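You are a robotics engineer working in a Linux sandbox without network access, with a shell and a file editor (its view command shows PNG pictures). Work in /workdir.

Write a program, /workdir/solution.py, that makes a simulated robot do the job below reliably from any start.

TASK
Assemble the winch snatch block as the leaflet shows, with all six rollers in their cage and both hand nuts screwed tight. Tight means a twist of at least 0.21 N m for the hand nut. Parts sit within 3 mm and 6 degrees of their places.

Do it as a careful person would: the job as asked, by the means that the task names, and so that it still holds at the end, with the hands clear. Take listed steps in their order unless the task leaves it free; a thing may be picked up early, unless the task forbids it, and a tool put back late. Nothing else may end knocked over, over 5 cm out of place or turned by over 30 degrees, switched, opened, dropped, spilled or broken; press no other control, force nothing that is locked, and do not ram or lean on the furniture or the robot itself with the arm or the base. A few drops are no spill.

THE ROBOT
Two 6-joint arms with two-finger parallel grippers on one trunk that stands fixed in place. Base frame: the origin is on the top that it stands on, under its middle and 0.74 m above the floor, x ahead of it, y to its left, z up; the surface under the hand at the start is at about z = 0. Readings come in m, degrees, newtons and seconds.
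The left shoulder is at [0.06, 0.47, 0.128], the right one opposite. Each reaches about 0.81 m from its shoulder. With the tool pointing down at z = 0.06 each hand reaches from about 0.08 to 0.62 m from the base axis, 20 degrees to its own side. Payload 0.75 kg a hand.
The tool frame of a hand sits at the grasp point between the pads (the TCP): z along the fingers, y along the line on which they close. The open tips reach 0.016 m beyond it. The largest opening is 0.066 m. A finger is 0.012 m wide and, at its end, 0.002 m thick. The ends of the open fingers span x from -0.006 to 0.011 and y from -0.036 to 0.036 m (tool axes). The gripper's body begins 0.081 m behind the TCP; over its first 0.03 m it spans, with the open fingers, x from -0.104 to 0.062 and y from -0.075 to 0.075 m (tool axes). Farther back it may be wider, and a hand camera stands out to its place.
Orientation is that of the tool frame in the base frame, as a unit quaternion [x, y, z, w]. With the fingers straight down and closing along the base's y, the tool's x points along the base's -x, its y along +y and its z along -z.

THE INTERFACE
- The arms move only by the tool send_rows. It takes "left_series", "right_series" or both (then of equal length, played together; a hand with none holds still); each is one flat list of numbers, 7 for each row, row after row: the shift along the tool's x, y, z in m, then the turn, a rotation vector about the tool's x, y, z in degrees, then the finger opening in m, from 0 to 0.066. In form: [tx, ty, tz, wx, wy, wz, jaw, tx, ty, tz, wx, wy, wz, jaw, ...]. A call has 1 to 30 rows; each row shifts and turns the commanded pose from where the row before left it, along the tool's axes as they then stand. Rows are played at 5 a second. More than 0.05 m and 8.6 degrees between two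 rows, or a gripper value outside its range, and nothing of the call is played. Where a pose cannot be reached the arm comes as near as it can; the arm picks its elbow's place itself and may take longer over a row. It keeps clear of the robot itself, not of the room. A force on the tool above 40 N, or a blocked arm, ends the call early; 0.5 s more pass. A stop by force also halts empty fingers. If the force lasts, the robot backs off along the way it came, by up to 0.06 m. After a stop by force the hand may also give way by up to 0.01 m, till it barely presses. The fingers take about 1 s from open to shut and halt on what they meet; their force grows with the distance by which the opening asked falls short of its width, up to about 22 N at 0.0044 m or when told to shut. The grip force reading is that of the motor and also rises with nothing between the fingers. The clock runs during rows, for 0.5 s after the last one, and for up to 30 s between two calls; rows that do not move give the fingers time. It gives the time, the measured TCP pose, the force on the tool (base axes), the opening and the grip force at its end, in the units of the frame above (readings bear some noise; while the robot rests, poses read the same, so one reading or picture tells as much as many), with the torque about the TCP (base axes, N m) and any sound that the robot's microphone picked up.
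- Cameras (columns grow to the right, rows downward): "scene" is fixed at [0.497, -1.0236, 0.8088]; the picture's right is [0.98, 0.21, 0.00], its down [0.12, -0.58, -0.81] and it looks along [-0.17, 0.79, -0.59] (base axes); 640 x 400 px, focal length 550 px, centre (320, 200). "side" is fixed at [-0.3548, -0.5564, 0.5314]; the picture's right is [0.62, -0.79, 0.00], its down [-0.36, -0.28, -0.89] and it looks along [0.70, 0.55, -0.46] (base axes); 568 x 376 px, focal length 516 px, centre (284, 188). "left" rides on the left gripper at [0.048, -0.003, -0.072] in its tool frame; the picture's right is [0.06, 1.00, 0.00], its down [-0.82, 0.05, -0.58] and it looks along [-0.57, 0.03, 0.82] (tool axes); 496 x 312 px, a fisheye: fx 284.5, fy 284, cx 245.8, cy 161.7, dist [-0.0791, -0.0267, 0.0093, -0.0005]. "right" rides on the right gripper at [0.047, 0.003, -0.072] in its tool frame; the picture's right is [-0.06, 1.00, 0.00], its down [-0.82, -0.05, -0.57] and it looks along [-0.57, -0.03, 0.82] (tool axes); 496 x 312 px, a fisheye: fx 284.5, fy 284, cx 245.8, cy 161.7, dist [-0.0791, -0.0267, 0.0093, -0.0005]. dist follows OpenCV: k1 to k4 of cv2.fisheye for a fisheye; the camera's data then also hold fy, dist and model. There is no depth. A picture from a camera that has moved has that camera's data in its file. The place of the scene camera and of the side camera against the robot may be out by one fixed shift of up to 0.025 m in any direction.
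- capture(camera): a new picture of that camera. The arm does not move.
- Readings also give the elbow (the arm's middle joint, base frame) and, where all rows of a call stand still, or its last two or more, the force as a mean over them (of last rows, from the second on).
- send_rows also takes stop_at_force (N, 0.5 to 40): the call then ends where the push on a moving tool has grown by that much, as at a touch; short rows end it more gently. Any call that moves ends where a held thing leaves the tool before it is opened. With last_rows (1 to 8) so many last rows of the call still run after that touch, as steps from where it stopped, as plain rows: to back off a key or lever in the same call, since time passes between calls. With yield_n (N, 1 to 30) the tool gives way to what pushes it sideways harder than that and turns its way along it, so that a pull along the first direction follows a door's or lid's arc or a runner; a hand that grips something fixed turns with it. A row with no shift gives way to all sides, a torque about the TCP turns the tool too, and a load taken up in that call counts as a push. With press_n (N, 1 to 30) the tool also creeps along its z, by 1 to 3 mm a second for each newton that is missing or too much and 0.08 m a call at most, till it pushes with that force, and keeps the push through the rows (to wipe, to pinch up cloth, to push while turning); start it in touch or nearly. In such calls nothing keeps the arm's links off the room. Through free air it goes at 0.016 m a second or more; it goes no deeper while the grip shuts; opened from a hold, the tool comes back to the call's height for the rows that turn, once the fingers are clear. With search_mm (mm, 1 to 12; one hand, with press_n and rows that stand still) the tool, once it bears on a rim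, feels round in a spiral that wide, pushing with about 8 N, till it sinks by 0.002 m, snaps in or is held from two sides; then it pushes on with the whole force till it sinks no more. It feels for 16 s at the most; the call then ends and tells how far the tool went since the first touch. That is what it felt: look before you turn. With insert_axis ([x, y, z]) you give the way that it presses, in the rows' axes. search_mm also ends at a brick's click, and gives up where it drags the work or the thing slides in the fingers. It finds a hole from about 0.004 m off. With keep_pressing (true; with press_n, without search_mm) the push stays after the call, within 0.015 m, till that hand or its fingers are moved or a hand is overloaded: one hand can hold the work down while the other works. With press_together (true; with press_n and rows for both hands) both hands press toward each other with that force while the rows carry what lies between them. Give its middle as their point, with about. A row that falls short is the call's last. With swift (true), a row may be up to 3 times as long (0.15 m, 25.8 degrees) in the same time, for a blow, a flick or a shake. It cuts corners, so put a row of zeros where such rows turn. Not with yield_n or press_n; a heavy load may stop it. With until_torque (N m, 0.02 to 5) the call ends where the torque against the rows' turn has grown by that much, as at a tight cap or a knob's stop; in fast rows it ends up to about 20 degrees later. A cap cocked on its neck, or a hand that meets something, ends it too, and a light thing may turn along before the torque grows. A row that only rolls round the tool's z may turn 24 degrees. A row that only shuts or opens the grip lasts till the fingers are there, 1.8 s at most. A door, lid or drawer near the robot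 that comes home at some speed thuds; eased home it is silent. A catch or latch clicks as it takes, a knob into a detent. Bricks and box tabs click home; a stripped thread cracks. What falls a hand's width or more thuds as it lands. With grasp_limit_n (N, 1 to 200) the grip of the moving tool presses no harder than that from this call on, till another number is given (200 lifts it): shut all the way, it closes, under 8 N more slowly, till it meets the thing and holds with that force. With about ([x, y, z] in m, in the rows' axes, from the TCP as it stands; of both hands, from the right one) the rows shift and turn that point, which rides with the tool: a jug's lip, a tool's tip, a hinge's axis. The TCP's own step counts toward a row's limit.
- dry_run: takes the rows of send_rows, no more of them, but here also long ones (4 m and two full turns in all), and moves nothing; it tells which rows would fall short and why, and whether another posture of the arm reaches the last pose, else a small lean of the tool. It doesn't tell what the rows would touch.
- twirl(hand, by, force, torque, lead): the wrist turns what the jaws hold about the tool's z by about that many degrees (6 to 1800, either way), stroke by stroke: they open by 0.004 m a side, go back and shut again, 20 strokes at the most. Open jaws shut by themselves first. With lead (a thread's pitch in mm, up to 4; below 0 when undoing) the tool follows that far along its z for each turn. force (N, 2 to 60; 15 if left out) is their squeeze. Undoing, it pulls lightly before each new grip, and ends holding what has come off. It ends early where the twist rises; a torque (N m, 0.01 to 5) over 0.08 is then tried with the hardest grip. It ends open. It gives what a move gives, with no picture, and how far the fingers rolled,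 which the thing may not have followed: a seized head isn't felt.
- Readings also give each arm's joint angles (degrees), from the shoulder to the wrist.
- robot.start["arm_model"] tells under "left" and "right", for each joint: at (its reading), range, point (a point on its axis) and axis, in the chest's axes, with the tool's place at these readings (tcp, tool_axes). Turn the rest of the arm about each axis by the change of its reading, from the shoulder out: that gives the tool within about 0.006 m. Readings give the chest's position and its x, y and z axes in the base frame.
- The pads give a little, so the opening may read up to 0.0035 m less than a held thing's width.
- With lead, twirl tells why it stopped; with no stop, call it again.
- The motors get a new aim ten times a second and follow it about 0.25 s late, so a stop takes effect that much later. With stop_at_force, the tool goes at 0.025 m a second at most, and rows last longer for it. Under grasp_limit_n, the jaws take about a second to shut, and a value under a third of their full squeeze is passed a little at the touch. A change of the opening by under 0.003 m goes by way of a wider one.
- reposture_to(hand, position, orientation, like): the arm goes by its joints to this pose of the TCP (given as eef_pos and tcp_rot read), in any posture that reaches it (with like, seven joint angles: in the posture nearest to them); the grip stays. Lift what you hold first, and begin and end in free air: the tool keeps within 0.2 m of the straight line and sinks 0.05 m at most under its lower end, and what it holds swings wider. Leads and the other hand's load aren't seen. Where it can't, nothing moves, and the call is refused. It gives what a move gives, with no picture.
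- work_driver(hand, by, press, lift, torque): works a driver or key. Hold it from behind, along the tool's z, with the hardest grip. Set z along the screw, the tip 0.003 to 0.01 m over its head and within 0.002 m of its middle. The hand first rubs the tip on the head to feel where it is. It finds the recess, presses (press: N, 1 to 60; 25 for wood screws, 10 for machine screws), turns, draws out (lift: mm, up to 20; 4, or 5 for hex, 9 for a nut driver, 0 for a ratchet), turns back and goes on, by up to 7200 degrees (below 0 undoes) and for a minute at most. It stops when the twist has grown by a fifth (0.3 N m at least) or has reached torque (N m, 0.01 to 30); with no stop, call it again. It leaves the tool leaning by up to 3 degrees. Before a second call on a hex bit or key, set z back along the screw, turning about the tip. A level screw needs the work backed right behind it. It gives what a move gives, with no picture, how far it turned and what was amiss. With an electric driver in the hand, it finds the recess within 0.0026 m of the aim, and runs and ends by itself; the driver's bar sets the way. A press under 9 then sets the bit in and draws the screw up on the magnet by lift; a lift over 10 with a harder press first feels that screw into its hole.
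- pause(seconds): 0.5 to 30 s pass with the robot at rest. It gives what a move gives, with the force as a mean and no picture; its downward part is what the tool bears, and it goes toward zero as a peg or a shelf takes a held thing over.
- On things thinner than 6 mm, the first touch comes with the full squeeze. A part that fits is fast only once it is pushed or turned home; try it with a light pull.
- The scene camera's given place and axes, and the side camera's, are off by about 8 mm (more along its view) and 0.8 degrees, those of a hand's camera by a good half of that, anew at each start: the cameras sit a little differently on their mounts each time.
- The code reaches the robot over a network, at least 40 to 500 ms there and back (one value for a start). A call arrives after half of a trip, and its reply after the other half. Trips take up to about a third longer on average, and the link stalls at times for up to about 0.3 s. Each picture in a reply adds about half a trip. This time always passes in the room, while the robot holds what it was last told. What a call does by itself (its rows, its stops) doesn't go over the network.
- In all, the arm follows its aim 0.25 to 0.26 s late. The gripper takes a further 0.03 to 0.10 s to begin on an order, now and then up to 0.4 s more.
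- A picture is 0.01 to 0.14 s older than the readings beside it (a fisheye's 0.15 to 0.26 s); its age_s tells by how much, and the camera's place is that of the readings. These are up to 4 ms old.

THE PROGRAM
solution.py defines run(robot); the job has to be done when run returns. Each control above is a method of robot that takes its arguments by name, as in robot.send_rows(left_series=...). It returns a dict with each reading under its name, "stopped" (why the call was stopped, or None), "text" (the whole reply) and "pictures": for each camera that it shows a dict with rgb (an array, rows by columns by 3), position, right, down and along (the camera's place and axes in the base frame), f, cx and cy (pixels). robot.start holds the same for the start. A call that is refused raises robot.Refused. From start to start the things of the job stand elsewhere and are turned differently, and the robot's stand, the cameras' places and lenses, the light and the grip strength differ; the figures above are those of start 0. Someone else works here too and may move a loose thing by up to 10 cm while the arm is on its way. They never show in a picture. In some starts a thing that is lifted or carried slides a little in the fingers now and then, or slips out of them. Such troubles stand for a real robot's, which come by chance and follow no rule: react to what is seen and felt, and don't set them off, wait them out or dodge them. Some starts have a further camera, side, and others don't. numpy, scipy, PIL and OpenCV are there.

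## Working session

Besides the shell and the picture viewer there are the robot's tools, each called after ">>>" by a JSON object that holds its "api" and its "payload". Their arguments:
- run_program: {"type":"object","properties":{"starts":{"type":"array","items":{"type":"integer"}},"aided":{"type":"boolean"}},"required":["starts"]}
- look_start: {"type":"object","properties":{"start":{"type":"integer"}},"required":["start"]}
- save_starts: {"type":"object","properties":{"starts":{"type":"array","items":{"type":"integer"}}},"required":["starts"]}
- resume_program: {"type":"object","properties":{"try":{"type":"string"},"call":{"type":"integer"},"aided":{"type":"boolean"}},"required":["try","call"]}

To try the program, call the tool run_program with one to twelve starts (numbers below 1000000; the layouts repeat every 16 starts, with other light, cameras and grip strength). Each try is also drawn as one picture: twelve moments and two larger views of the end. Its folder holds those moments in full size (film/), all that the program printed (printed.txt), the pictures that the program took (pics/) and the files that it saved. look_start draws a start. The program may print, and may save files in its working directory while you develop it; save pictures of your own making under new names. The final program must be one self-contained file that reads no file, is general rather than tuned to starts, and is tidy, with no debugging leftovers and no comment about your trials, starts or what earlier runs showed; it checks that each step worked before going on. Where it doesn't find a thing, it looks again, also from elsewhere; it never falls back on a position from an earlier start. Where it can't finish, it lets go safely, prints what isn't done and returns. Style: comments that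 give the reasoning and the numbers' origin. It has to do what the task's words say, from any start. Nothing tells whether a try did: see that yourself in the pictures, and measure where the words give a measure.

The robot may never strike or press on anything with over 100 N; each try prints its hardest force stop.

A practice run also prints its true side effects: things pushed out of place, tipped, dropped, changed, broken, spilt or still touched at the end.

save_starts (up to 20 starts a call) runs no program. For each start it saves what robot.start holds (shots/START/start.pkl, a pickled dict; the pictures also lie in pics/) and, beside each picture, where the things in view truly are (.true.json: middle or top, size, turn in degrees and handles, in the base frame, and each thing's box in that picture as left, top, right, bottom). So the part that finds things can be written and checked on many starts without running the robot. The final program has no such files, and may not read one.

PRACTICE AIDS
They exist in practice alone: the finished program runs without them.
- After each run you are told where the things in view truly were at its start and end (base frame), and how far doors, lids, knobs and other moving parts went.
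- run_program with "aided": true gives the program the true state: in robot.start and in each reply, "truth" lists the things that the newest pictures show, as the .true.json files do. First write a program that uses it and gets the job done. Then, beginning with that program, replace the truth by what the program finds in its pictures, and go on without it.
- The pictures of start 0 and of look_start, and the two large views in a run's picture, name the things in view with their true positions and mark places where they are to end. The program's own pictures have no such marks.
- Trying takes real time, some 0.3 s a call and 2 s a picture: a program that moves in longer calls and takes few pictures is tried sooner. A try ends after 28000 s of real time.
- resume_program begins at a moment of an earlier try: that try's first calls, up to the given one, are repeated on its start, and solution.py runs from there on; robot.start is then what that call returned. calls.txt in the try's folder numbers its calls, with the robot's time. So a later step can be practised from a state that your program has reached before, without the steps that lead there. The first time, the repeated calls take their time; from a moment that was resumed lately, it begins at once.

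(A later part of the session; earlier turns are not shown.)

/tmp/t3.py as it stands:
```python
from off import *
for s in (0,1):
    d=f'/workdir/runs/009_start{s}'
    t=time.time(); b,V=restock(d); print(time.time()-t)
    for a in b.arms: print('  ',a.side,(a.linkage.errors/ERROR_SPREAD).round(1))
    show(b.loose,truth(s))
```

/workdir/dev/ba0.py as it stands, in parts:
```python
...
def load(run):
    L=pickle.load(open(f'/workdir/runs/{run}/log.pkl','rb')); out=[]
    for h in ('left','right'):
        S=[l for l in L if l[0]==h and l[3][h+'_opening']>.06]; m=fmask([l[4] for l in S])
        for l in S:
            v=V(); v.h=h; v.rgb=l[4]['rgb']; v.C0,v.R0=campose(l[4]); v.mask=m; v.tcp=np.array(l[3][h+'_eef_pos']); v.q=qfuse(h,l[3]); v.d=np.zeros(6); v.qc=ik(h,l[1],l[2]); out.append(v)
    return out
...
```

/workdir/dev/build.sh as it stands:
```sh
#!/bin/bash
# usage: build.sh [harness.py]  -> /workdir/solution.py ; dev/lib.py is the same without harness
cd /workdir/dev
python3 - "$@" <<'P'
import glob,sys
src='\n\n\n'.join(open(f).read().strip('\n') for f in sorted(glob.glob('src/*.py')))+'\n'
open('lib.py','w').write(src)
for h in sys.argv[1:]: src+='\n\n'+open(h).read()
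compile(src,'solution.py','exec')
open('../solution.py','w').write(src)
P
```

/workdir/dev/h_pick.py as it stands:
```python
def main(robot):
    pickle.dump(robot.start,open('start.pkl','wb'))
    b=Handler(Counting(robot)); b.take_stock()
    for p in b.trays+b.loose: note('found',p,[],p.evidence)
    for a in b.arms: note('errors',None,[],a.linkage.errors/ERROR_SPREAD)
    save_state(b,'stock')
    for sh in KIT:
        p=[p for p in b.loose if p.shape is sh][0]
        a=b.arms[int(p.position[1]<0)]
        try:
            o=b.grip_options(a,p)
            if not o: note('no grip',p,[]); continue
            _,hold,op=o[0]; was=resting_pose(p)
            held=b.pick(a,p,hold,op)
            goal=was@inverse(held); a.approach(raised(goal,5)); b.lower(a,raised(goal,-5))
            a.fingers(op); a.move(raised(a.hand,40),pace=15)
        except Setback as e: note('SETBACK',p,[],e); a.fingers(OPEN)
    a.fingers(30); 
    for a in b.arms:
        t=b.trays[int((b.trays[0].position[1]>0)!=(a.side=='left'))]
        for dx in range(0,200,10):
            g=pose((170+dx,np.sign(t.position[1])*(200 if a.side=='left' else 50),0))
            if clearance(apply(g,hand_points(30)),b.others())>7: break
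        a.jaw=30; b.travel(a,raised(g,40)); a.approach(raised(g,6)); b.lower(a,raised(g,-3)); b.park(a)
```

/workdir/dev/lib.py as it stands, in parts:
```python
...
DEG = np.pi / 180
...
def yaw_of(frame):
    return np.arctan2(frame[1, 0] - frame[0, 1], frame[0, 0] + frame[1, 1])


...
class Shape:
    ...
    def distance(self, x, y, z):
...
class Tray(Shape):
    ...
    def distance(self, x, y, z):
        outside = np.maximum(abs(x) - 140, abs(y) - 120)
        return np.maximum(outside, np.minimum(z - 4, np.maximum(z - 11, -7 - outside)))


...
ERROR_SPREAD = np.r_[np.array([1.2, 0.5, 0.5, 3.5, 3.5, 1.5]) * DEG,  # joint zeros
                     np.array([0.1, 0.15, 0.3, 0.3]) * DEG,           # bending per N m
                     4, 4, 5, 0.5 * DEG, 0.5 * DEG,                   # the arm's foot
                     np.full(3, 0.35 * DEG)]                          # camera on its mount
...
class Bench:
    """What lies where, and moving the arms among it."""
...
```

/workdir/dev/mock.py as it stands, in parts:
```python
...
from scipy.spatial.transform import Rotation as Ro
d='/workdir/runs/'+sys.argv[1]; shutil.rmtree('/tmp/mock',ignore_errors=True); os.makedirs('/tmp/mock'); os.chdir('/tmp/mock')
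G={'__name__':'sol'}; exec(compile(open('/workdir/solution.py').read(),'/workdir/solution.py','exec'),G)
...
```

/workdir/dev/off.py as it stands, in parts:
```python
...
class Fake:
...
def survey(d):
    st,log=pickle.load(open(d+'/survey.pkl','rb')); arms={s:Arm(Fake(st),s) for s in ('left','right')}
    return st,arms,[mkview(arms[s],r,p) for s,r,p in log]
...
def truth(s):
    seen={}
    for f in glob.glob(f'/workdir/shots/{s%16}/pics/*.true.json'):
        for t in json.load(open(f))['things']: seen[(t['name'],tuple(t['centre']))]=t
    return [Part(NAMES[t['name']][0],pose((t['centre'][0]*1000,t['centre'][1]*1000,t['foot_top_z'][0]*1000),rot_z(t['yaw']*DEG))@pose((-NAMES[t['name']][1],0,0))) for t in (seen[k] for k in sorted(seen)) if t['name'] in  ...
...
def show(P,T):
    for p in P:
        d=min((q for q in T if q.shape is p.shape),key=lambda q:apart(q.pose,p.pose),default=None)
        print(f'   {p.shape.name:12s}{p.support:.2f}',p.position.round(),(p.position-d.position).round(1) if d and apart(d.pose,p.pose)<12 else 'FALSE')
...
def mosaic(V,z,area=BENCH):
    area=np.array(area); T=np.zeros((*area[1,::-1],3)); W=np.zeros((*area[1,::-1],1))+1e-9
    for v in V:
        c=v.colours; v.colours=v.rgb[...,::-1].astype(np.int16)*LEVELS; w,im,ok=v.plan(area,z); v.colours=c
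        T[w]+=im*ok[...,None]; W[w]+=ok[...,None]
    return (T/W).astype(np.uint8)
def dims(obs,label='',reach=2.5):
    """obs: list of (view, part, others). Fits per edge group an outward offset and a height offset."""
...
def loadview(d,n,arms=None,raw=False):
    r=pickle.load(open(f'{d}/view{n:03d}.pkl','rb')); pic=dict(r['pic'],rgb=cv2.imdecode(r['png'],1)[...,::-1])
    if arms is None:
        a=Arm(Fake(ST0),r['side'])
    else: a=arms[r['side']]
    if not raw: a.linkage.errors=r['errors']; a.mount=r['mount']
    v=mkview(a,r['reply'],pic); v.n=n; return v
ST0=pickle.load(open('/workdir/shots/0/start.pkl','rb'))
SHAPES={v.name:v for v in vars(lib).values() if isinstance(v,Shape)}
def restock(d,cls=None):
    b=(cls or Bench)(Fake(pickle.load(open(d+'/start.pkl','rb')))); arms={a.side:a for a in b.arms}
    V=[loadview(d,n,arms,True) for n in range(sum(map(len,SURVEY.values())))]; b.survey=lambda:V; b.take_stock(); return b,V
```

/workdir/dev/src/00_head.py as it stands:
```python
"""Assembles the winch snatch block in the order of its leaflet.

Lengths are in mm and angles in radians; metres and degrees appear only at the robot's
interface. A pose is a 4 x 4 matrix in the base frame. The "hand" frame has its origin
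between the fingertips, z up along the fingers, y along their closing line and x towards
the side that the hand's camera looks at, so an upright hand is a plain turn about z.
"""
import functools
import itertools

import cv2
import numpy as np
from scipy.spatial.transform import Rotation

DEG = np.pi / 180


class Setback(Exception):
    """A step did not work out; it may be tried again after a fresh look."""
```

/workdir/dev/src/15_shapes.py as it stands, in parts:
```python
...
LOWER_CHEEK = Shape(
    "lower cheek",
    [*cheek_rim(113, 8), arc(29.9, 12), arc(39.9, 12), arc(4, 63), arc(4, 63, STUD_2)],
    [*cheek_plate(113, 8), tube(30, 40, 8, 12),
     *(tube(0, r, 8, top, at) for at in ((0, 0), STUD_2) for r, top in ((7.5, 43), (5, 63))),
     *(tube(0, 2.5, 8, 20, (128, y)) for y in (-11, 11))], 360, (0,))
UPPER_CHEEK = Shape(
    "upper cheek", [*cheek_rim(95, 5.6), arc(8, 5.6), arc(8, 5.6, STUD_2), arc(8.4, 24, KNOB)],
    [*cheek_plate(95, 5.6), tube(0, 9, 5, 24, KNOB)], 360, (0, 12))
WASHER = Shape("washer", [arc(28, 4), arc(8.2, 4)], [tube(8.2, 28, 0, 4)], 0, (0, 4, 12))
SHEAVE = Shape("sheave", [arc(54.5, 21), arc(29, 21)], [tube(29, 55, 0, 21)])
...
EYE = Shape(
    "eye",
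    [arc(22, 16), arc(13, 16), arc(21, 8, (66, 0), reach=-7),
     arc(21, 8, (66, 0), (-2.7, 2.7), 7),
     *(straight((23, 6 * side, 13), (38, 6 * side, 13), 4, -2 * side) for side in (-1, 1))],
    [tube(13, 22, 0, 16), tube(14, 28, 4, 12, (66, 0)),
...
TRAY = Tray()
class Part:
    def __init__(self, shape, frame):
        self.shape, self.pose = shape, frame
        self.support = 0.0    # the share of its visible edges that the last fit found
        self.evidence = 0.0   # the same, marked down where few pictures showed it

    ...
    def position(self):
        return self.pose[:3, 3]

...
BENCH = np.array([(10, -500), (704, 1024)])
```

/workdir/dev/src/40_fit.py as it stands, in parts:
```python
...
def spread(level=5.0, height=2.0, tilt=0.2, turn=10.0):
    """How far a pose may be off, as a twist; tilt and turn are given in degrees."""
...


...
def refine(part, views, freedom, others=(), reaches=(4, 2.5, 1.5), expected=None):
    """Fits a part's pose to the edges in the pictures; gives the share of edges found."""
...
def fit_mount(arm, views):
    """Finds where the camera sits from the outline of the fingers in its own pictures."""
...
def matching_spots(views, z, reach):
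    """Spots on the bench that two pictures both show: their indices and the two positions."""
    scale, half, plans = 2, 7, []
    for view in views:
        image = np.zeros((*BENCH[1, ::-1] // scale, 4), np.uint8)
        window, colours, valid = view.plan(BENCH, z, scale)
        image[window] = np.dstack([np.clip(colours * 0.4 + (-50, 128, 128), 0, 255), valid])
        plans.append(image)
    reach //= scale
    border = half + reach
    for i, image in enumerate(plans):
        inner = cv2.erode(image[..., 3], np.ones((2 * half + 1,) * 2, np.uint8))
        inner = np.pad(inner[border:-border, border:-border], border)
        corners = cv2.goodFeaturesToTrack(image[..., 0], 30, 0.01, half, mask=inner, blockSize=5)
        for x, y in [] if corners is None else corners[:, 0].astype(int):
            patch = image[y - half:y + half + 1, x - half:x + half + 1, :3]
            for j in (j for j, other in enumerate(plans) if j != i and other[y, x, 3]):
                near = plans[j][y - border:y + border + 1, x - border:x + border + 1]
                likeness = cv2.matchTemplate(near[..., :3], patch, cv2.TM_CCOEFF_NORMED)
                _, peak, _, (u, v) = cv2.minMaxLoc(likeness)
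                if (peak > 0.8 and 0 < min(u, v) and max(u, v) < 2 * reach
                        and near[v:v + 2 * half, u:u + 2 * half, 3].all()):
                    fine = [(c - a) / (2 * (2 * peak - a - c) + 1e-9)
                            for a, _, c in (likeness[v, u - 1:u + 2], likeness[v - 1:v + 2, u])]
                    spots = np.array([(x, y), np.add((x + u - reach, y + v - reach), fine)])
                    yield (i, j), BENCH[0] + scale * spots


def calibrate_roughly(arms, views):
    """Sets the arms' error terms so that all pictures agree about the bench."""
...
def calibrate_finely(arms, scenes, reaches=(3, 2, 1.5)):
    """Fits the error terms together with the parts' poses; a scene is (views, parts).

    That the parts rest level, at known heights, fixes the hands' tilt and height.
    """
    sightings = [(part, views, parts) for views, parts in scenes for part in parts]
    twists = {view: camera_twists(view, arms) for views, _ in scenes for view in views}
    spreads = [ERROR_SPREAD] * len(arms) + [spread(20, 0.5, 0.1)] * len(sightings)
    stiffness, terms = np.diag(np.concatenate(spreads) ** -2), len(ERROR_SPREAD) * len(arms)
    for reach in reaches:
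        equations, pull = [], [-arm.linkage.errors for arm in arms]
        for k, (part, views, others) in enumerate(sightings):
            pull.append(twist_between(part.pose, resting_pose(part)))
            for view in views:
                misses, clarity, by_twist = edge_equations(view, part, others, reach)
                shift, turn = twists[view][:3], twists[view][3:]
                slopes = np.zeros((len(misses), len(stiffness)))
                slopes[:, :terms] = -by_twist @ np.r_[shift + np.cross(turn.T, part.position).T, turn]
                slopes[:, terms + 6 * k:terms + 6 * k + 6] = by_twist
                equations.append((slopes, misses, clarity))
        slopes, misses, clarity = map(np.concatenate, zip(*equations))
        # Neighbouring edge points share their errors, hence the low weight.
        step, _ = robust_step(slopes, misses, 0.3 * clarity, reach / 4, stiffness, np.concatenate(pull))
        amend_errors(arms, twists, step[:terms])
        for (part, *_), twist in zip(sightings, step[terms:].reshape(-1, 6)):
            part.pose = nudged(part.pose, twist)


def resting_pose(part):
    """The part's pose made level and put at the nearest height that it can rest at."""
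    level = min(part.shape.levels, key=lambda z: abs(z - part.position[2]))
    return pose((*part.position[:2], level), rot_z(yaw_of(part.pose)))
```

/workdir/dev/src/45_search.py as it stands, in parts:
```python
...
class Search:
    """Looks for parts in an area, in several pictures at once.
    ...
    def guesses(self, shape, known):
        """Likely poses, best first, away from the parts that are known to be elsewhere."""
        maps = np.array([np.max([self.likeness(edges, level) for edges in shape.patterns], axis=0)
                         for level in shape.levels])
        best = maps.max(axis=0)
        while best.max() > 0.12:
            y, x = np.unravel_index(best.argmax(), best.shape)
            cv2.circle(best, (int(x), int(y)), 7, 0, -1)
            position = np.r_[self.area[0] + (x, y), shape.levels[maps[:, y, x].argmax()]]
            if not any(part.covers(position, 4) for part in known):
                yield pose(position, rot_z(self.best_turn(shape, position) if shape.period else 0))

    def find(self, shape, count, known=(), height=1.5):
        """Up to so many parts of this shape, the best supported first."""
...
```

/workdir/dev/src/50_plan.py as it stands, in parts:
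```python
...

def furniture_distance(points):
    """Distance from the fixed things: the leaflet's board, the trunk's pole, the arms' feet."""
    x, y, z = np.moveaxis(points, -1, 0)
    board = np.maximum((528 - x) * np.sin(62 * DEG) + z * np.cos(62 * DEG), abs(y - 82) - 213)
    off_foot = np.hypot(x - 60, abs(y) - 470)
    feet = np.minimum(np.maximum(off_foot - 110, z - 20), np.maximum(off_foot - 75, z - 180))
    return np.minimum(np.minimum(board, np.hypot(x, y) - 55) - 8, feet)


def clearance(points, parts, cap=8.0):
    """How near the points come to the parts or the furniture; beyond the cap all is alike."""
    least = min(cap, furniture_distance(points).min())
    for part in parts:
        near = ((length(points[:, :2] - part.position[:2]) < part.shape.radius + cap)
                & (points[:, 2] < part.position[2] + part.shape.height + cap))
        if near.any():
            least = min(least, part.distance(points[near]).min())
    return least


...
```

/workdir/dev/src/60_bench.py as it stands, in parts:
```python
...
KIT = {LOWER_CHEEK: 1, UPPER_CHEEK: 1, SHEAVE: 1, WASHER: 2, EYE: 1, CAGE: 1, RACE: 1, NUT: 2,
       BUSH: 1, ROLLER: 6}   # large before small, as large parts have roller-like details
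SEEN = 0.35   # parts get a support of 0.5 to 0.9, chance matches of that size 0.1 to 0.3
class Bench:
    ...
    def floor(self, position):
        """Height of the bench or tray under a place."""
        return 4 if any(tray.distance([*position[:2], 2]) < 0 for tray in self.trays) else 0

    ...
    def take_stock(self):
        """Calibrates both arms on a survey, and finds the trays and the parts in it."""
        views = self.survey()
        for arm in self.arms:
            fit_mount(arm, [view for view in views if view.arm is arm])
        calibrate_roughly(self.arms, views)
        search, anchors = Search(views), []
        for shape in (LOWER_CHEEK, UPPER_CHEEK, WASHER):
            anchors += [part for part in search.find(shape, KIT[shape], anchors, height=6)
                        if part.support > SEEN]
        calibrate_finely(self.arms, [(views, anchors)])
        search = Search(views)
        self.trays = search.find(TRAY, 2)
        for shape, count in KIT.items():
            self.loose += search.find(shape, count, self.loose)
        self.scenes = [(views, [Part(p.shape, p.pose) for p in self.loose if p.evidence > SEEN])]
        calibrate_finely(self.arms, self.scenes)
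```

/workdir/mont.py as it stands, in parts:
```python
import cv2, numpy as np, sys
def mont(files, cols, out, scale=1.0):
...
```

```bash
cd /workdir
python3 - <<'E'
import re
p='/workdir/dev/src/40_fit.py'; s=open(p).read()
s=s.replace("""        inner = np.pad(inner[border:-border, border:-border], border)
""","""        inner = np.pad(inner[border:-border, border:-border], border) * open_bench(BENCH, scale)
""")
open(p,'w').write(s)
p='/workdir/dev/src/50_plan.py'; s=open(p).read()
a=s.index('def furniture_distance'); b=s.index('def clearance')
fd=s[a:b]; s=s[:a]+s[b:]; open(p,'w').write(s)
p='/workdir/dev/src/15_shapes.py'; s=open(p).read()
s=s.rstrip('\n')+'\n\n\n'+fd+'''def open_bench(area, scale=1):
    """A map of the places in an area (corner, size) that no furniture stands on."""
    x, y = np.meshgrid(*(corner + np.arange(0, size, scale) for corner, size in np.transpose(area)))
    return furniture_distance(np.dstack([x, y, 0 * x])) > -8
'''
open(p,'w').write(s)
p='/workdir/dev/src/45_search.py'; s=open(p).read()
s=s.replace("best = maps.max(axis=0)\n","best = maps.max(axis=0) * open_bench(self.area)\n")
open(p,'w').write(s)
E
dev/build.sh; cat > /tmp/t2.py <<'E'
from off import *
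for s in range(16):
    print(s,[(p.shape.name,round(float(furniture_distance(p.position)))) for p in truth(s) if furniture_distance(p.position)<15],end='; ')
def get(name):
    d='/workdir/runs/'+name
    if name<'007': st,arms,V=survey(d); return list(arms.values()),V
    b=Bench(Fake(pickle.load(open(d+'/start.pkl','rb')))); arms={a.side:a for a in b.arms}
    return b.arms,[loadview(d,n,arms,True) for n in range(21)]
for name in ('009_start0','009_start1','006_start10'):
    s=int(name.split('start')[1]); A,V=get(name)
    for a in A: fit_mount(a,[v for v in V if v.arm is a])
    calibrate_roughly(A,V)
    def E():
        for a in A: print('  ',a.side,(a.linkage.errors/ERROR_SPREAD).round(1))
    print(name);E()
    S=Search(V); P=S.find(TRAY,2,height=6)+S.find(LOWER_CHEEK,1,height=6)
    show(P,truth(s))
    calibrate_finely(A,[(V,P)]); E()
    S=Search(V)
    for sh,n in ((UPPER_CHEEK,1),(WASHER,2),(SHEAVE,1)): P+=S.find(sh,n,P[2:],6)
    show(P,truth(s))
    calibrate_finely(A,[(V,P[2:])])
    for t in P[:2]:
        refine(t,V,spread(5,.01,.001),P,expected=resting_pose(t)); dims([(v,t,P) for v in V],reach=4)
E
./py /tmp/t2.py
```

```text
0 []; 1 []; 2 []; 3 []; 4 []; 5 [('roller', 14)]; 6 []; 7 []; 8 []; 9 []; 10 []; 11 []; 12 [('roller', 15), ('roller', 14)]; 13 []; 14 []; 15 []; 009_start0
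   left [ 0.4 -0.2  1.  -0.9 -0.1 -0.7  0.3  0.8 -0.4 -0.5  0.3 -1.3  0.7  0.1 -0.5 -1.4 -0.6  0.1]
   right [ 0.6  0.  -0.3 -1.1 -1.1 -0.5 -0.1 -0.8 -0.6 -0.6 -0.3  1.3  0.   0.6  1.2 -0.2 -0.1  0.1]
   tray        0.68 [ 374. -213.    1.] FALSE
   tray        0.66 [376. 342.  -0.] FALSE
   lower cheek 0.78 [234.  94.   4.] [ 2.8 -8.2  3.5]
   left [ 0.3  0.   0.6 -0.9 -0.1 -0.7  0.2  0.6 -0.6  0.2  0.5 -1.3  0.3  0.8 -0.9 -1.7 -0.4  0.2]
   right [ 0.5 -0.5 -0.3 -1.1 -1.1 -0.5  0.2 -0.6 -0.1 -0.5 -0.5  1.3 -0.3  0.6  0.4 -0.3 -0.1  0.1]
   tray        0.68 [ 373. -213.   -0.] FALSE
   tray        0.66 [378. 342.  -0.] FALSE
   lower cheek 0.78 [235.  94.   0.] [ 3.3 -8.2  0.3]
   upper cheek 0.83 [444. 375.  17.] [ 6.9 -9.1  5.3]
   washer      0.84 [ 333. -142.   12.] [ 0.2 -8.7 -0. ]
   washer      0.87 [ 332. -220.   11.] [-0.7 -8.6 -0.7]
   sheave      0.62 [310. 390.   7.] [ 6.8 -7.4  2.7]
tray  21 [138,-115,11] dr+0.37 dz+1.16 s0.90; [135,118,11] dr-0.08 dz+0.37 s0.76; [-138,115,11] dr+0.72 dz+0.29 s0.81; [-135,-118,11] dr+0.02 dz-1.21 s0.68
tray  21 [138,-115,11] dr+0.08 dz+0.84 s0.84; [135,118,11] dr+0.35 dz-1.90 s0.64; [-138,115,11] dr+0.93 dz+0.42 s0.86; [-135,-118,11] dr-0.42 dz+0.06 s0.73
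009_start1
   left [ 0.   0.1  0.3  1.  -0.6  1.   0.4  0.1 -0.  -0.5 -0.  -1.  -1.2 -0.2  1.3  0.6 -0.1 -0.2]
   right [ 0.4  0.6 -0.2  0.3 -0.  -2.1  0.  -0.3  0.1 -0.4  0.   1.  -0.1 -0.3  1.9  0.5 -0.3  0.6]
   tray        0.76 [ 375. -202.    1.] FALSE
   tray        0.74 [363. 357.  -3.] FALSE
   lower cheek 0.80 [201. 101.  -0.] [-3.1  0.5 -0.2]
   left [-0.3 -0.3  0.5  1.  -0.6  1.   0.7  0.  -0.4 -0.7  0.1 -1.  -0.8 -0.3 -0.8  0.3 -0.1 -0.2]
   right [ 0.4 -0.5  0.2  0.3 -0.  -2.1  0.3 -0.2  0.2 -0.1 -0.1  1.  -0.4  0.7 -0.2  0.6 -0.4  0.6]
   tray        0.76 [ 375. -201.    0.] FALSE
   tray        0.74 [366. 356.   0.] FALSE
   lower cheek 0.80 [202. 102.  -0.] [-1.8  0.9 -0.1]
   upper cheek 0.85 [429. 390.  10.] [-5.7  3.  -2. ]
   washer      0.81 [ 335. -207.   10.] [ 1.5  3.9 -1.5]
   washer      0.71 [ 334. -129.   11.] [ 0.6  3.7 -0.8]
   sheave      0.75 [295. 403.   2.] [-4.9  2.1 -1.9]
tray  21 [138,-115,11] dr+1.23 dz+0.59 s0.80; [135,118,11] dr+0.67 dz+0.37 s0.63; [-138,115,11] dr+0.35 dz+1.06 s0.85; [-135,-118,11] dr+0.89 dz+0.98 s0.81
tray  21 [138,-115,11] dr+0.67 dz+0.05 s0.87; [135,118,11] dr-0.41 dz+0.30 s0.84; [-138,115,11] dr+0.46 dz+0.13 s0.73; [-135,-118,11] dr+0.15 dz-2.26 s0.70
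006_start10
   left [-0.3 -0.1  0.2  0.4  0.2 -1.3  0.4 -0.4 -0.2 -1.1  0.1  0.4 -0.  -1.7  0.7  0.5 -0.5  0.3]
   right [-0.3 -0.4 -0.5  0.1  0.6  0.6  0.2 -0.4  0.4 -0.3 -0.1 -0.4  0.1 -0.5  2.2 -0.3  0.4 -0. ]
   tray        0.79 [ 371. -205.    2.] FALSE
   tray        0.78 [367. 356.  -0.] FALSE
   lower cheek 0.66 [253. 119.   2.] [-1.4 -1.1  2.3]
   left [-0.3 -0.4  0.1  0.5  0.2 -1.3  0.1 -0.2 -0.2  0.1 -0.1  0.3 -0.3 -0.5  0.2  0.7 -0.2  0.3]
   right [ 0.1 -0.6 -0.5  0.1  0.6  0.6  0.3 -0.3  0.6 -0.5  0.1 -0.3 -0.5  0.3  0.  -0.2  0.1 -0.1]
   tray        0.79 [ 373. -204.   -0.] FALSE
   tray        0.78 [367. 356.   0.] FALSE
   lower cheek 0.66 [253. 119.  -0.] [-1.5 -1.5 -0. ]
   upper cheek 0.84 [431. 387.  12.] [-3.1 -0.9 -0.4]
   washer      0.68 [ 332. -209.   10.] [-1.   2.5 -1.7]
   washer      0.56 [ 332. -131.   11.] [-1.4  1.9 -1.4]
   sheave      0.64 [297. 405.   4.] [-3.9 -2.2 -0.4]
tray  24 [138,-115,11] dr+1.47 dz+1.28 s0.84; [135,118,11] dr+2.54 dz-1.20 s0.68; [-138,115,11] dr+0.12 dz+1.28 s0.87; [-135,-118,11] dr+0.42 dz+0.52 s0.73
tray  24 [138,-115,11] dr-0.03 dz+0.88 s0.85; [135,118,11] dr+0.12 dz+0.00 s0.72; [-138,115,11] dr-0.04 dz+0.47 s0.80; [-135,-118,11] dr+0.23 dz+0.16 s0.87
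```

```bash
cd /workdir; python3 - <<'E'
p='/workdir/dev/src/40_fit.py'; s=open(p).read()
s=s.replace("""    spreads = [ERROR_SPREAD] * len(arms) + [spread(20, 0.5, 0.1)] * len(sightings)
""","""    spreads = [ERROR_SPREAD] * len(arms) + [spread(20, 0.5 + np.ptp(part.levels), 0.1)
                                            for part, *_ in sightings]
""")
s=s.replace("min(part.shape.levels, key","min(part.levels, key")
open(p,'w').write(s)
p='/workdir/dev/src/15_shapes.py'; s=open(p).read()
s=s.replace("""        self.shape, self.pose = shape, frame
""","""        self.shape, self.pose, self.levels = shape, frame, shape.levels
""").replace("360, (0, 12))","360, (0, 4, 12))")
open(p,'w').write(s)
p='/workdir/dev/src/60_bench.py'; s=open(p).read()
a=s.index("        search, anchors = Search(views), []")
s=s[:a]+'''        # The parts that are found serve to calibrate better, which makes a second search surer.
        for height in (6, 2):
            search = Search(views)
            self.trays, self.loose = search.find(TRAY, 2, height=height), []
            for shape, count in KIT.items():
                self.loose += search.find(shape, count, self.loose, height)
            self.scenes = [(views, self.landmarks(self.loose, 1.5 * height))]
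            calibrate_finely(self.arms, self.scenes)

    def landmarks(self, parts, tolerance):
        """Copies of the parts that were seen well and rest level at a plausible height."""
        result = []
        for part in map(copy.copy, parts):
            floor = self.floor(part.position)
            part.levels = [z for z in {floor, *part.shape.levels} if (z == floor or floor and z > 4)
                           and abs(z - part.position[2]) < tolerance]
            if part.levels and part.evidence > SEEN and part.shape is not EYE:
                result.append(part)
        return result
'''
open(p,'w').write(s)
p='/workdir/dev/src/00_head.py'; s=open(p).read()
s=s.replace("import functools","import copy\nimport functools")
open(p,'w').write(s)
E
dev/build.sh h_base.py h_pick.py; cat >> /tmp/t3.py <<'E'
    print([(p.shape.name[:3],round(float(p.position[2]),1),p.levels) for p in b.scenes[0][1]])
E
./py /tmp/t3.py
```

```text
37.41799759864807
   left [ 0.2 -0.2  0.8 -0.8 -0.  -0.7  0.3  0.7 -0.2 -0.6  0.4 -1.3 -0.1 -0.6 -0.5 -1.8 -0.6  0.1]
   right [ 0.5 -0.2 -0.5 -1.1 -1.1 -0.6 -0.1 -0.7 -0.5 -0.6 -0.4  1.3 -0.2 -0.2  0.6 -0.2 -0.2  0.1]
   lower cheek 0.82 [235.  94.   0.] [ 3.3 -8.   0. ]
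   upper cheek 0.86 [442. 374.  12.] [  5.5 -10.    0.2]
   sheave      0.69 [309. 389.   3.] [ 5.8 -8.4 -0.6]
   washer      0.87 [ 333. -142.   12.] [ 0.3 -8.7  0. ]
   washer      0.92 [ 333. -220.   12.] [-0.4 -8.6 -0.4]
   eye         0.68 [ 150. -146.    0.] [ 0.8 -7.2  1.2]
   cage        0.75 [424. 121.  -0.] [  3.4 -10.1  -0. ]
   inner race  0.88 [ 491. -229.    4.] [ -0.5 -10.2   0.1]
   hand nut    0.84 [ 385. -385.   -0.] FALSE
   hand nut    0.81 [ 569. -213.   -0.] [ -0.5 -10.8  -0.2]
   bush        0.62 [ 133. -276.    1.] [-1.2 -6.6  0.9]
   roller      0.87 [ 297. -368.    0.] [-2.  -8.   0.1]
   roller      0.83 [ 321. -316.    4.] [-1.4 -8.6 -0.2]
   roller      0.78 [322. -70.   0.] [ 1.2 -8.3  0.3]
   roller      0.79 [ 457. -134.    4.] [ 0.7 -9.9 -0. ]
   roller      0.71 [223. -73.   1.] [ 1.1 -7.9  0.5]
   roller      0.72 [ 195. -276.   -0.] [-0.6 -7.6 -0.1]
[('low', 0.0, [0]), ('upp', 12.1, [12]), ('she', 3.9, [4]), ('was', 12.0, [12]), ('was', 11.9, [12]), ('cag', -0.0, [0]), ('inn', 4.1, [4]), ('han', -0.1, [0]), ('han', -0.1, [0]), ('bus', 0.1, [0]), ('rol', 0.0, [0]), ('rol', 4.0, [4]), ('rol', 0.1, [0]), ('rol', 4.0, [4]), ('rol', 0.1, [0]), ('rol', 0.0, [0])]
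29.179122924804688
   left [-0.1  0.1  0.1  1.  -0.6  1.1  0.1  0.1 -0.8 -1.   0.1 -0.9 -0.8  0.2 -0.8  0.6  0.  -0.2]
   right [ 0.3  0.2  0.   0.3 -0.  -2.2 -0.  -0.5 -0.1 -0.5 -0.1  0.9  0.  -0.1  0.2  0.4 -0.3  0.5]
   lower cheek 0.83 [202. 102.  -0.] [-2.3  0.9 -0.1]
   upper cheek 0.76 [428. 390.   4.] [-6.4  3.1 -8. ]
   sheave      0.68 [295. 403.  -2.] [-5.4  2.2 -5.8]
   washer      0.79 [ 333. -130.   13.] [0.3 2.9 1.4]
   washer      0.84 [ 334. -208.   14.] [1.2 3.  1.5]
   eye         0.76 [ 470. -165.    5.] [1.1 5.2 1.9]
   cage        0.58 [443. 148.  -3.] [-2.4  4.3 -3. ]
   inner race  0.76 [ 625. -181.    0.] [-0.   6.9  0.1]
   hand nut    0.72 [366. -34.  -0.] FALSE
   hand nut    0.67 [441.  53.  -1.] [-1.5  4.8 -1.1]
   bush        0.51 [ 631. -252.   -1.] [ 3.1  6.3 -0.6]
   roller      0.77 [455.   1.  -0.] [-1.2  5.  -0.4]
   roller      0.79 [303. -55.   1.] [-0.5  2.5  0.5]
   roller      0.79 [ 406. -243.    6.] [2.  4.4 1.5]
   roller      0.69 [ 181. -278.    3.] [2.3 1.2 2.5]
   roller      0.60 [ 494. -122.    4.] [0.6 5.5 0.4]
   roller      0.58 [ 191. -367.    4.] [4.  1.6 4.2]
[('low', -0.3, [0]), ('she', 0.4, [0]), ('was', 12.1, [12]), ('was', 12.1, [12]), ('cag', -0.2, [0]), ('inn', 0.0, [0]), ('han', -0.2, [0]), ('han', -0.1, [0]), ('rol', 0.0, [0]), ('rol', -0.0, [0]), ('rol', 4.1, [4]), ('rol', 0.1, [0]), ('rol', 4.0, [4])]
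```

```bash
cd /workdir; cat > /tmp/t3.py <<'E'
from off import *
lm=Bench.landmarks
def lm2(self,parts,tol):
    r=lm(self,parts,tol); print('trays',[(t.position.round(),round(yaw_of(t.pose)/DEG),round(t.support,2)) for t in self.trays]); print([(p.shape.name[:3],round(float(p.position[2]),1),p.levels,round(float(p.evidence),2)) for p in r]); return r
Bench.landmarks=lm2
for s in (1,):
    d=f'/workdir/runs/009_start{s}'
    t=time.time(); b,V=restock(d); print(time.time()-t)
    cv2.imwrite('/workdir/v/a.png',np.rot90(mosaic(V,10)[::-1]))
E
./py /tmp/t3.py
```

```text
trays [(array([ 375., -202.,    1.]), 1, np.float64(0.76)), (array([363., 357.,  -3.]), 0, np.float64(0.74))]
[('low', -0.2, [0], 0.69), ('upp', 5.0, [0], 0.6), ('she', -0.3, [0], 0.58), ('was', 11.0, [4, 12], 0.72), ('was', 11.4, [4, 12], 0.7), ('han', -4.2, [0], 0.59), ('rol', -4.0, [0], 0.71), ('rol', -1.3, [0], 0.71), ('rol', 2.7, [4], 0.66), ('rol', -3.7, [0], 0.63), ('rol', -4.2, [0], 0.6), ('rol', -0.2, [4], 0.58)]
trays [(array([ 375., -202.,    4.]), 1, np.float64(0.77)), (array([365., 357.,  -5.]), 0, np.float64(0.65))]
[('low', -0.1, [0], 0.72), ('she', -1.8, [0], 0.54), ('was', 13.4, [12], 0.71), ('was', 13.5, [12], 0.71), ('cag', -3.0, [0], 0.48), ('inn', 0.1, [0], 0.49), ('han', -0.3, [0], 0.65), ('han', -1.1, [0], 0.59), ('rol', -0.4, [0], 0.71), ('rol', 0.5, [0], 0.7), ('rol', 5.5, [4], 0.66), ('rol', 2.5, [0], 0.58), ('rol', 4.4, [4], 0.51)]
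27.87957262992859
```

View /workdir/v/a.png

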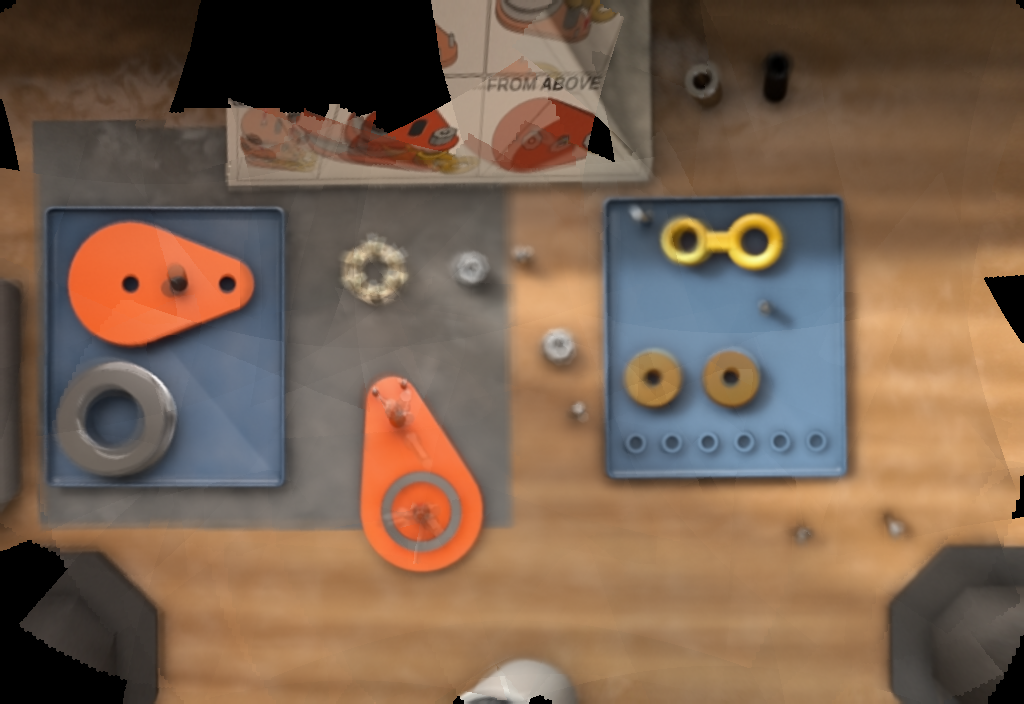

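```bash
cd /workdir; python3 - <<'E'
p='/workdir/dev/src/60_bench.py'; s=open(p).read()
s=s.replace("""        return 4 if any(tray.distance([*position[:2], 2]) < 0 for tray in self.trays) else 0""","""        return 4 * any(tray.distance([*position[:2], tray.position[2]]) < 0 for tray in self.trays)""")
open(p,'w').write(s)
E
dev/build.sh h_base.py h_pick.py; ./py /tmp/t3.py & ./py dev/mock.py 009_start0; wait; tail -5 /tmp/mock/log.txt
```

```text
trays [(array([ 375., -202.,    1.]), 1, np.float64(0.76)), (array([363., 357.,  -3.]), 0, np.float64(0.74))]
[('low', -0.2, [0], 0.69), ('upp', 5.0, [4, 12], 0.6), ('she', -0.3, [4], 0.58), ('was', 11.0, [4, 12], 0.72), ('was', 11.4, [4, 12], 0.7), ('han', -4.2, [0], 0.59), ('rol', -4.0, [0], 0.71), ('rol', -1.3, [0], 0.71), ('rol', 2.7, [4], 0.66), ('rol', -3.7, [0], 0.63), ('rol', -4.2, [0], 0.6), ('rol', -0.2, [4], 0.58)]
trays [(array([ 375., -202.,    3.]), 1, np.float64(0.74)), (array([365., 358.,  -0.]), 0, np.float64(0.64))]
[('low', 0.1, [0], 0.72), ('upp', 11.0, [12], 0.65), ('she', 3.6, [4], 0.6), ('was', 12.3, [12], 0.72), ('was', 12.2, [12], 0.72), ('cag', -0.4, [0], 0.58), ('inn', 0.1, [0], 0.49), ('han', -0.6, [0], 0.66), ('han', -0.3, [0], 0.6), ('rol', -0.2, [0], 0.72), ('rol', -0.1, [0], 0.71), ('rol', 4.5, [4], 0.65), ('rol', 0.5, [0], 0.6), ('rol', 3.9, [4], 0.55), ('rol', 1.2, [0], 0.51)]
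30.130637407302856
c248 lower 4.18 [0.2 -0.3 0.2] 0.00 [-1.3 -0.2 -0.4]
c257 lower 6 [-0.2 -0.1 -3.0] 0.00 [-0.4 0.7 -1.1]
c258 lower 3.17 [-0.3 -0.1 0.2] 0.00 [-0.4 0.7 -1.1]
c264 lower 6 [0.1 0.0 -3.0] 0.00 [-1.3 -0.2 -0.4]
c265 lower 3.19 [0.2 0.1 0.2] 0.00 [-1.3 -0.2 -0.4]
```

>>> {"api": "run_program", "payload": {"starts": [0,1,10]}}

```text
start 0: the program ran to its end; ended at 382 s after 307 calls; force stops 1, the hardest at 48 N; side effects: none; picture: runs/010_start0/film.png
truly, at the start (base frame, m): lower cheek middle [0.198, 0.082, 0.031], turned -149.0 degrees; thrust washer middle [0.333, -0.133, 0.014], turned -90.0 degrees; thrust washer middle [0.333, -0.211, 0.014], turned -90.0 degrees; inner race middle [0.492, -0.219, 0.015], turned 173.0 degrees; rope sheave middle [0.303, 0.397, 0.015], turned -90.0 degrees; roller cage middle [0.421, 0.131, 0.01], turned 149.0 degrees; steel roller middle [0.456, -0.124, 0.014], turned -21.0 degrees; steel roller middle [0.321, -0.062, 0.01], turned -143.0 degrees; steel roller middle [0.322, -0.307, 0.014], turned 67.0 degrees; steel roller middle [0.196, -0.268, 0.01], turned -83.0 degrees; steel roller middle [0.222, -0.065, 0.01], turned -144.0 degrees; steel roller middle [0.299, -0.36, 0.01], turned -139.0 degrees; spacer bush middle [0.134, -0.269, 0.015], turned -171.0 degrees; anchor eye middle [0.12, -0.16, 0.008], turned -143.0 degrees; upper cheek middle [0.437, 0.354, 0.024], turned -90.0 degrees; hand nut middle [0.57, -0.202, 0.009], turned 167.0 degrees
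truly, at the end (base frame, m): lower cheek middle [0.202, 0.074, 0.031], turned -140.0 degrees; thrust washer middle [0.333, -0.133, 0.014], turned -90.0 degrees; thrust washer middle [0.335, -0.208, 0.014], turned -90.0 degrees; inner race middle [0.493, -0.218, 0.015], turned 171.0 degrees; rope sheave middle [0.305, 0.398, 0.015], turned -89.0 degrees; roller cage middle [0.424, 0.128, 0.01], turned 149.0 degrees; steel roller middle [0.456, -0.124, 0.014], turned -21.0 degrees; steel roller middle [0.321, -0.062, 0.01], turned -143.0 degrees; steel roller middle [0.323, -0.306, 0.014], turned 66.0 degrees; steel roller middle [0.196, -0.268, 0.01], turned -83.0 degrees; steel roller middle [0.222, -0.065, 0.01], turned -144.0 degrees; steel roller middle [0.299, -0.36, 0.01], turned -139.0 degrees; spacer bush middle [0.134, -0.267, 0.015], turned -178.0 degrees; anchor eye middle [0.12, -0.16, 0.008], turned -142.0 degrees; upper cheek middle [0.439, 0.354, 0.024], turned -90.0 degrees; hand nut middle [0.57, -0.202, 0.009], turned 167.0 degrees
HARNESS CAUGHT <run_path>.Setback: the left arm stopped: stopped in row 2 (left hand): the force on the tool passed its limit at 48 N (the readings are from after the stop); the commanded pose is now the measured one

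start 1: the program ran to its end; ended at 411 s after 334 calls; force stops 0; side effects: none; picture: runs/010_start1/film.png
truly, at the start (base frame, m): lower cheek middle [0.242, 0.11, 0.031], turned 14.0 degrees; thrust washer middle [0.333, -0.133, 0.014], turned -90.0 degrees; thrust washer middle [0.333, -0.211, 0.014], turned -90.0 degrees; inner race middle [0.625, -0.188, 0.011], turned 90.0 degrees; rope sheave middle [0.3, 0.401, 0.015], turned -91.0 degrees; roller cage middle [0.445, 0.144, 0.01], turned -150.0 degrees; steel roller middle [0.493, -0.127, 0.014], turned -105.0 degrees; steel roller middle [0.404, -0.247, 0.014], turned 69.0 degrees; steel roller middle [0.179, -0.279, 0.01], turned 33.0 degrees; steel roller middle [0.456, -0.004, 0.01], turned -126.0 degrees; steel roller middle [0.303, -0.057, 0.01], turned -43.0 degrees; steel roller middle [0.187, -0.369, 0.01], turned 76.0 degrees; spacer bush middle [0.628, -0.258, 0.015], turned 166.0 degrees; anchor eye middle [0.469, -0.206, 0.012], turned -90.0 degrees; upper cheek middle [0.434, 0.357, 0.024], turned -91.0 degrees; hand nut middle [0.442, 0.048, 0.009], turned 16.0 degrees
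truly, at the end (base frame, m): lower cheek middle [0.244, 0.103, 0.031], turned 3.0 degrees; thrust washer middle [0.336, -0.13, 0.014], turned -90.0 degrees; thrust washer middle [0.333, -0.211, 0.014], turned -90.0 degrees; inner race middle [0.625, -0.189, 0.011], turned 90.0 degrees; rope sheave middle [0.301, 0.4, 0.015], turned -91.0 degrees; roller cage middle [0.446, 0.144, 0.01], turned -150.0 degrees; steel roller middle [0.493, -0.127, 0.014], turned -105.0 degrees; steel roller middle [0.404, -0.247, 0.014], turned 69.0 degrees; steel roller middle [0.179, -0.279, 0.01], turned 33.0 degrees; steel roller middle [0.456, -0.004, 0.01], turned -126.0 degrees; steel roller middle [0.305, -0.053, 0.01], turned -43.0 degrees; steel roller middle [0.187, -0.369, 0.01], turned 76.0 degrees; spacer bush middle [0.63, -0.258, 0.015], turned 166.0 degrees; anchor eye middle [0.461, -0.21, 0.012], turned -91.0 degrees; upper cheek middle [0.437, 0.356, 0.024], turned -90.0 degrees; hand nut middle [0.442, 0.048, 0.009], turned 16.0 degrees

start 10: the program ran to its end; ended at 387 s after 303 calls; force stops 1, the hardest at 44 N; side effects: none; picture: runs/010_start10/film.png
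truly, at the start (base frame, m): lower cheek middle [0.243, 0.083, 0.031], turned -107.0 degrees; thrust washer middle [0.333, -0.133, 0.014], turned -90.0 degrees; thrust washer middle [0.333, -0.211, 0.014], turned -90.0 degrees; inner race middle [0.122, -0.322, 0.011], turned 113.0 degrees; rope sheave middle [0.301, 0.407, 0.015], turned -92.0 degrees; roller cage middle [0.396, 0.126, 0.01], turned -49.0 degrees; steel roller middle [0.282, -0.078, 0.01], turned -117.0 degrees; steel roller middle [0.424, -0.058, 0.01], turned 135.0 degrees; steel roller middle [0.228, -0.099, 0.01], turned -23.0 degrees; steel roller middle [0.325, -0.346, 0.01], turned 153.0 degrees; steel roller middle [0.318, -0.39, 0.01], turned 78.0 degrees; steel roller middle [0.209, -0.163, 0.01], turned -174.0 degrees; spacer bush middle [0.453, -0.01, 0.015], turned 33.0 degrees; anchor eye middle [0.469, -0.206, 0.012], turned -90.0 degrees; upper cheek middle [0.433, 0.358, 0.024], turned -92.0 degrees; hand nut middle [0.162, -0.225, 0.009], turned -22.0 degrees
truly, at the end (base frame, m): lower cheek middle [0.245, 0.082, 0.031], turned -107.0 degrees; thrust washer middle [0.33, -0.132, 0.014], turned -91.0 degrees; thrust washer middle [0.329, -0.211, 0.014], turned -90.0 degrees; inner race middle [0.123, -0.32, 0.011], turned 109.0 degrees; rope sheave middle [0.304, 0.405, 0.015], turned -93.0 degrees; roller cage middle [0.459, 0.126, 0.01], turned -56.0 degrees; steel roller middle [0.282, -0.078, 0.01], turned -117.0 degrees; steel roller middle [0.424, -0.058, 0.01], turned 135.0 degrees; steel roller middle [0.226, -0.099, 0.01], turned -25.0 degrees; steel roller middle [0.33, -0.345, 0.01], turned 153.0 degrees; steel roller middle [0.318, -0.39, 0.01], turned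 78.0 degrees; steel roller middle [0.209, -0.163, 0.01], turned -174.0 degrees; spacer bush middle [0.453, -0.007, 0.015], turned 33.0 degrees; anchor eye middle [0.468, -0.204, 0.012], turned -89.0 degrees; upper cheek middle [0.434, 0.357, 0.024], turned -93.0 degrees; hand nut middle [0.162, -0.225, 0.009], turned -21.0 degrees
```

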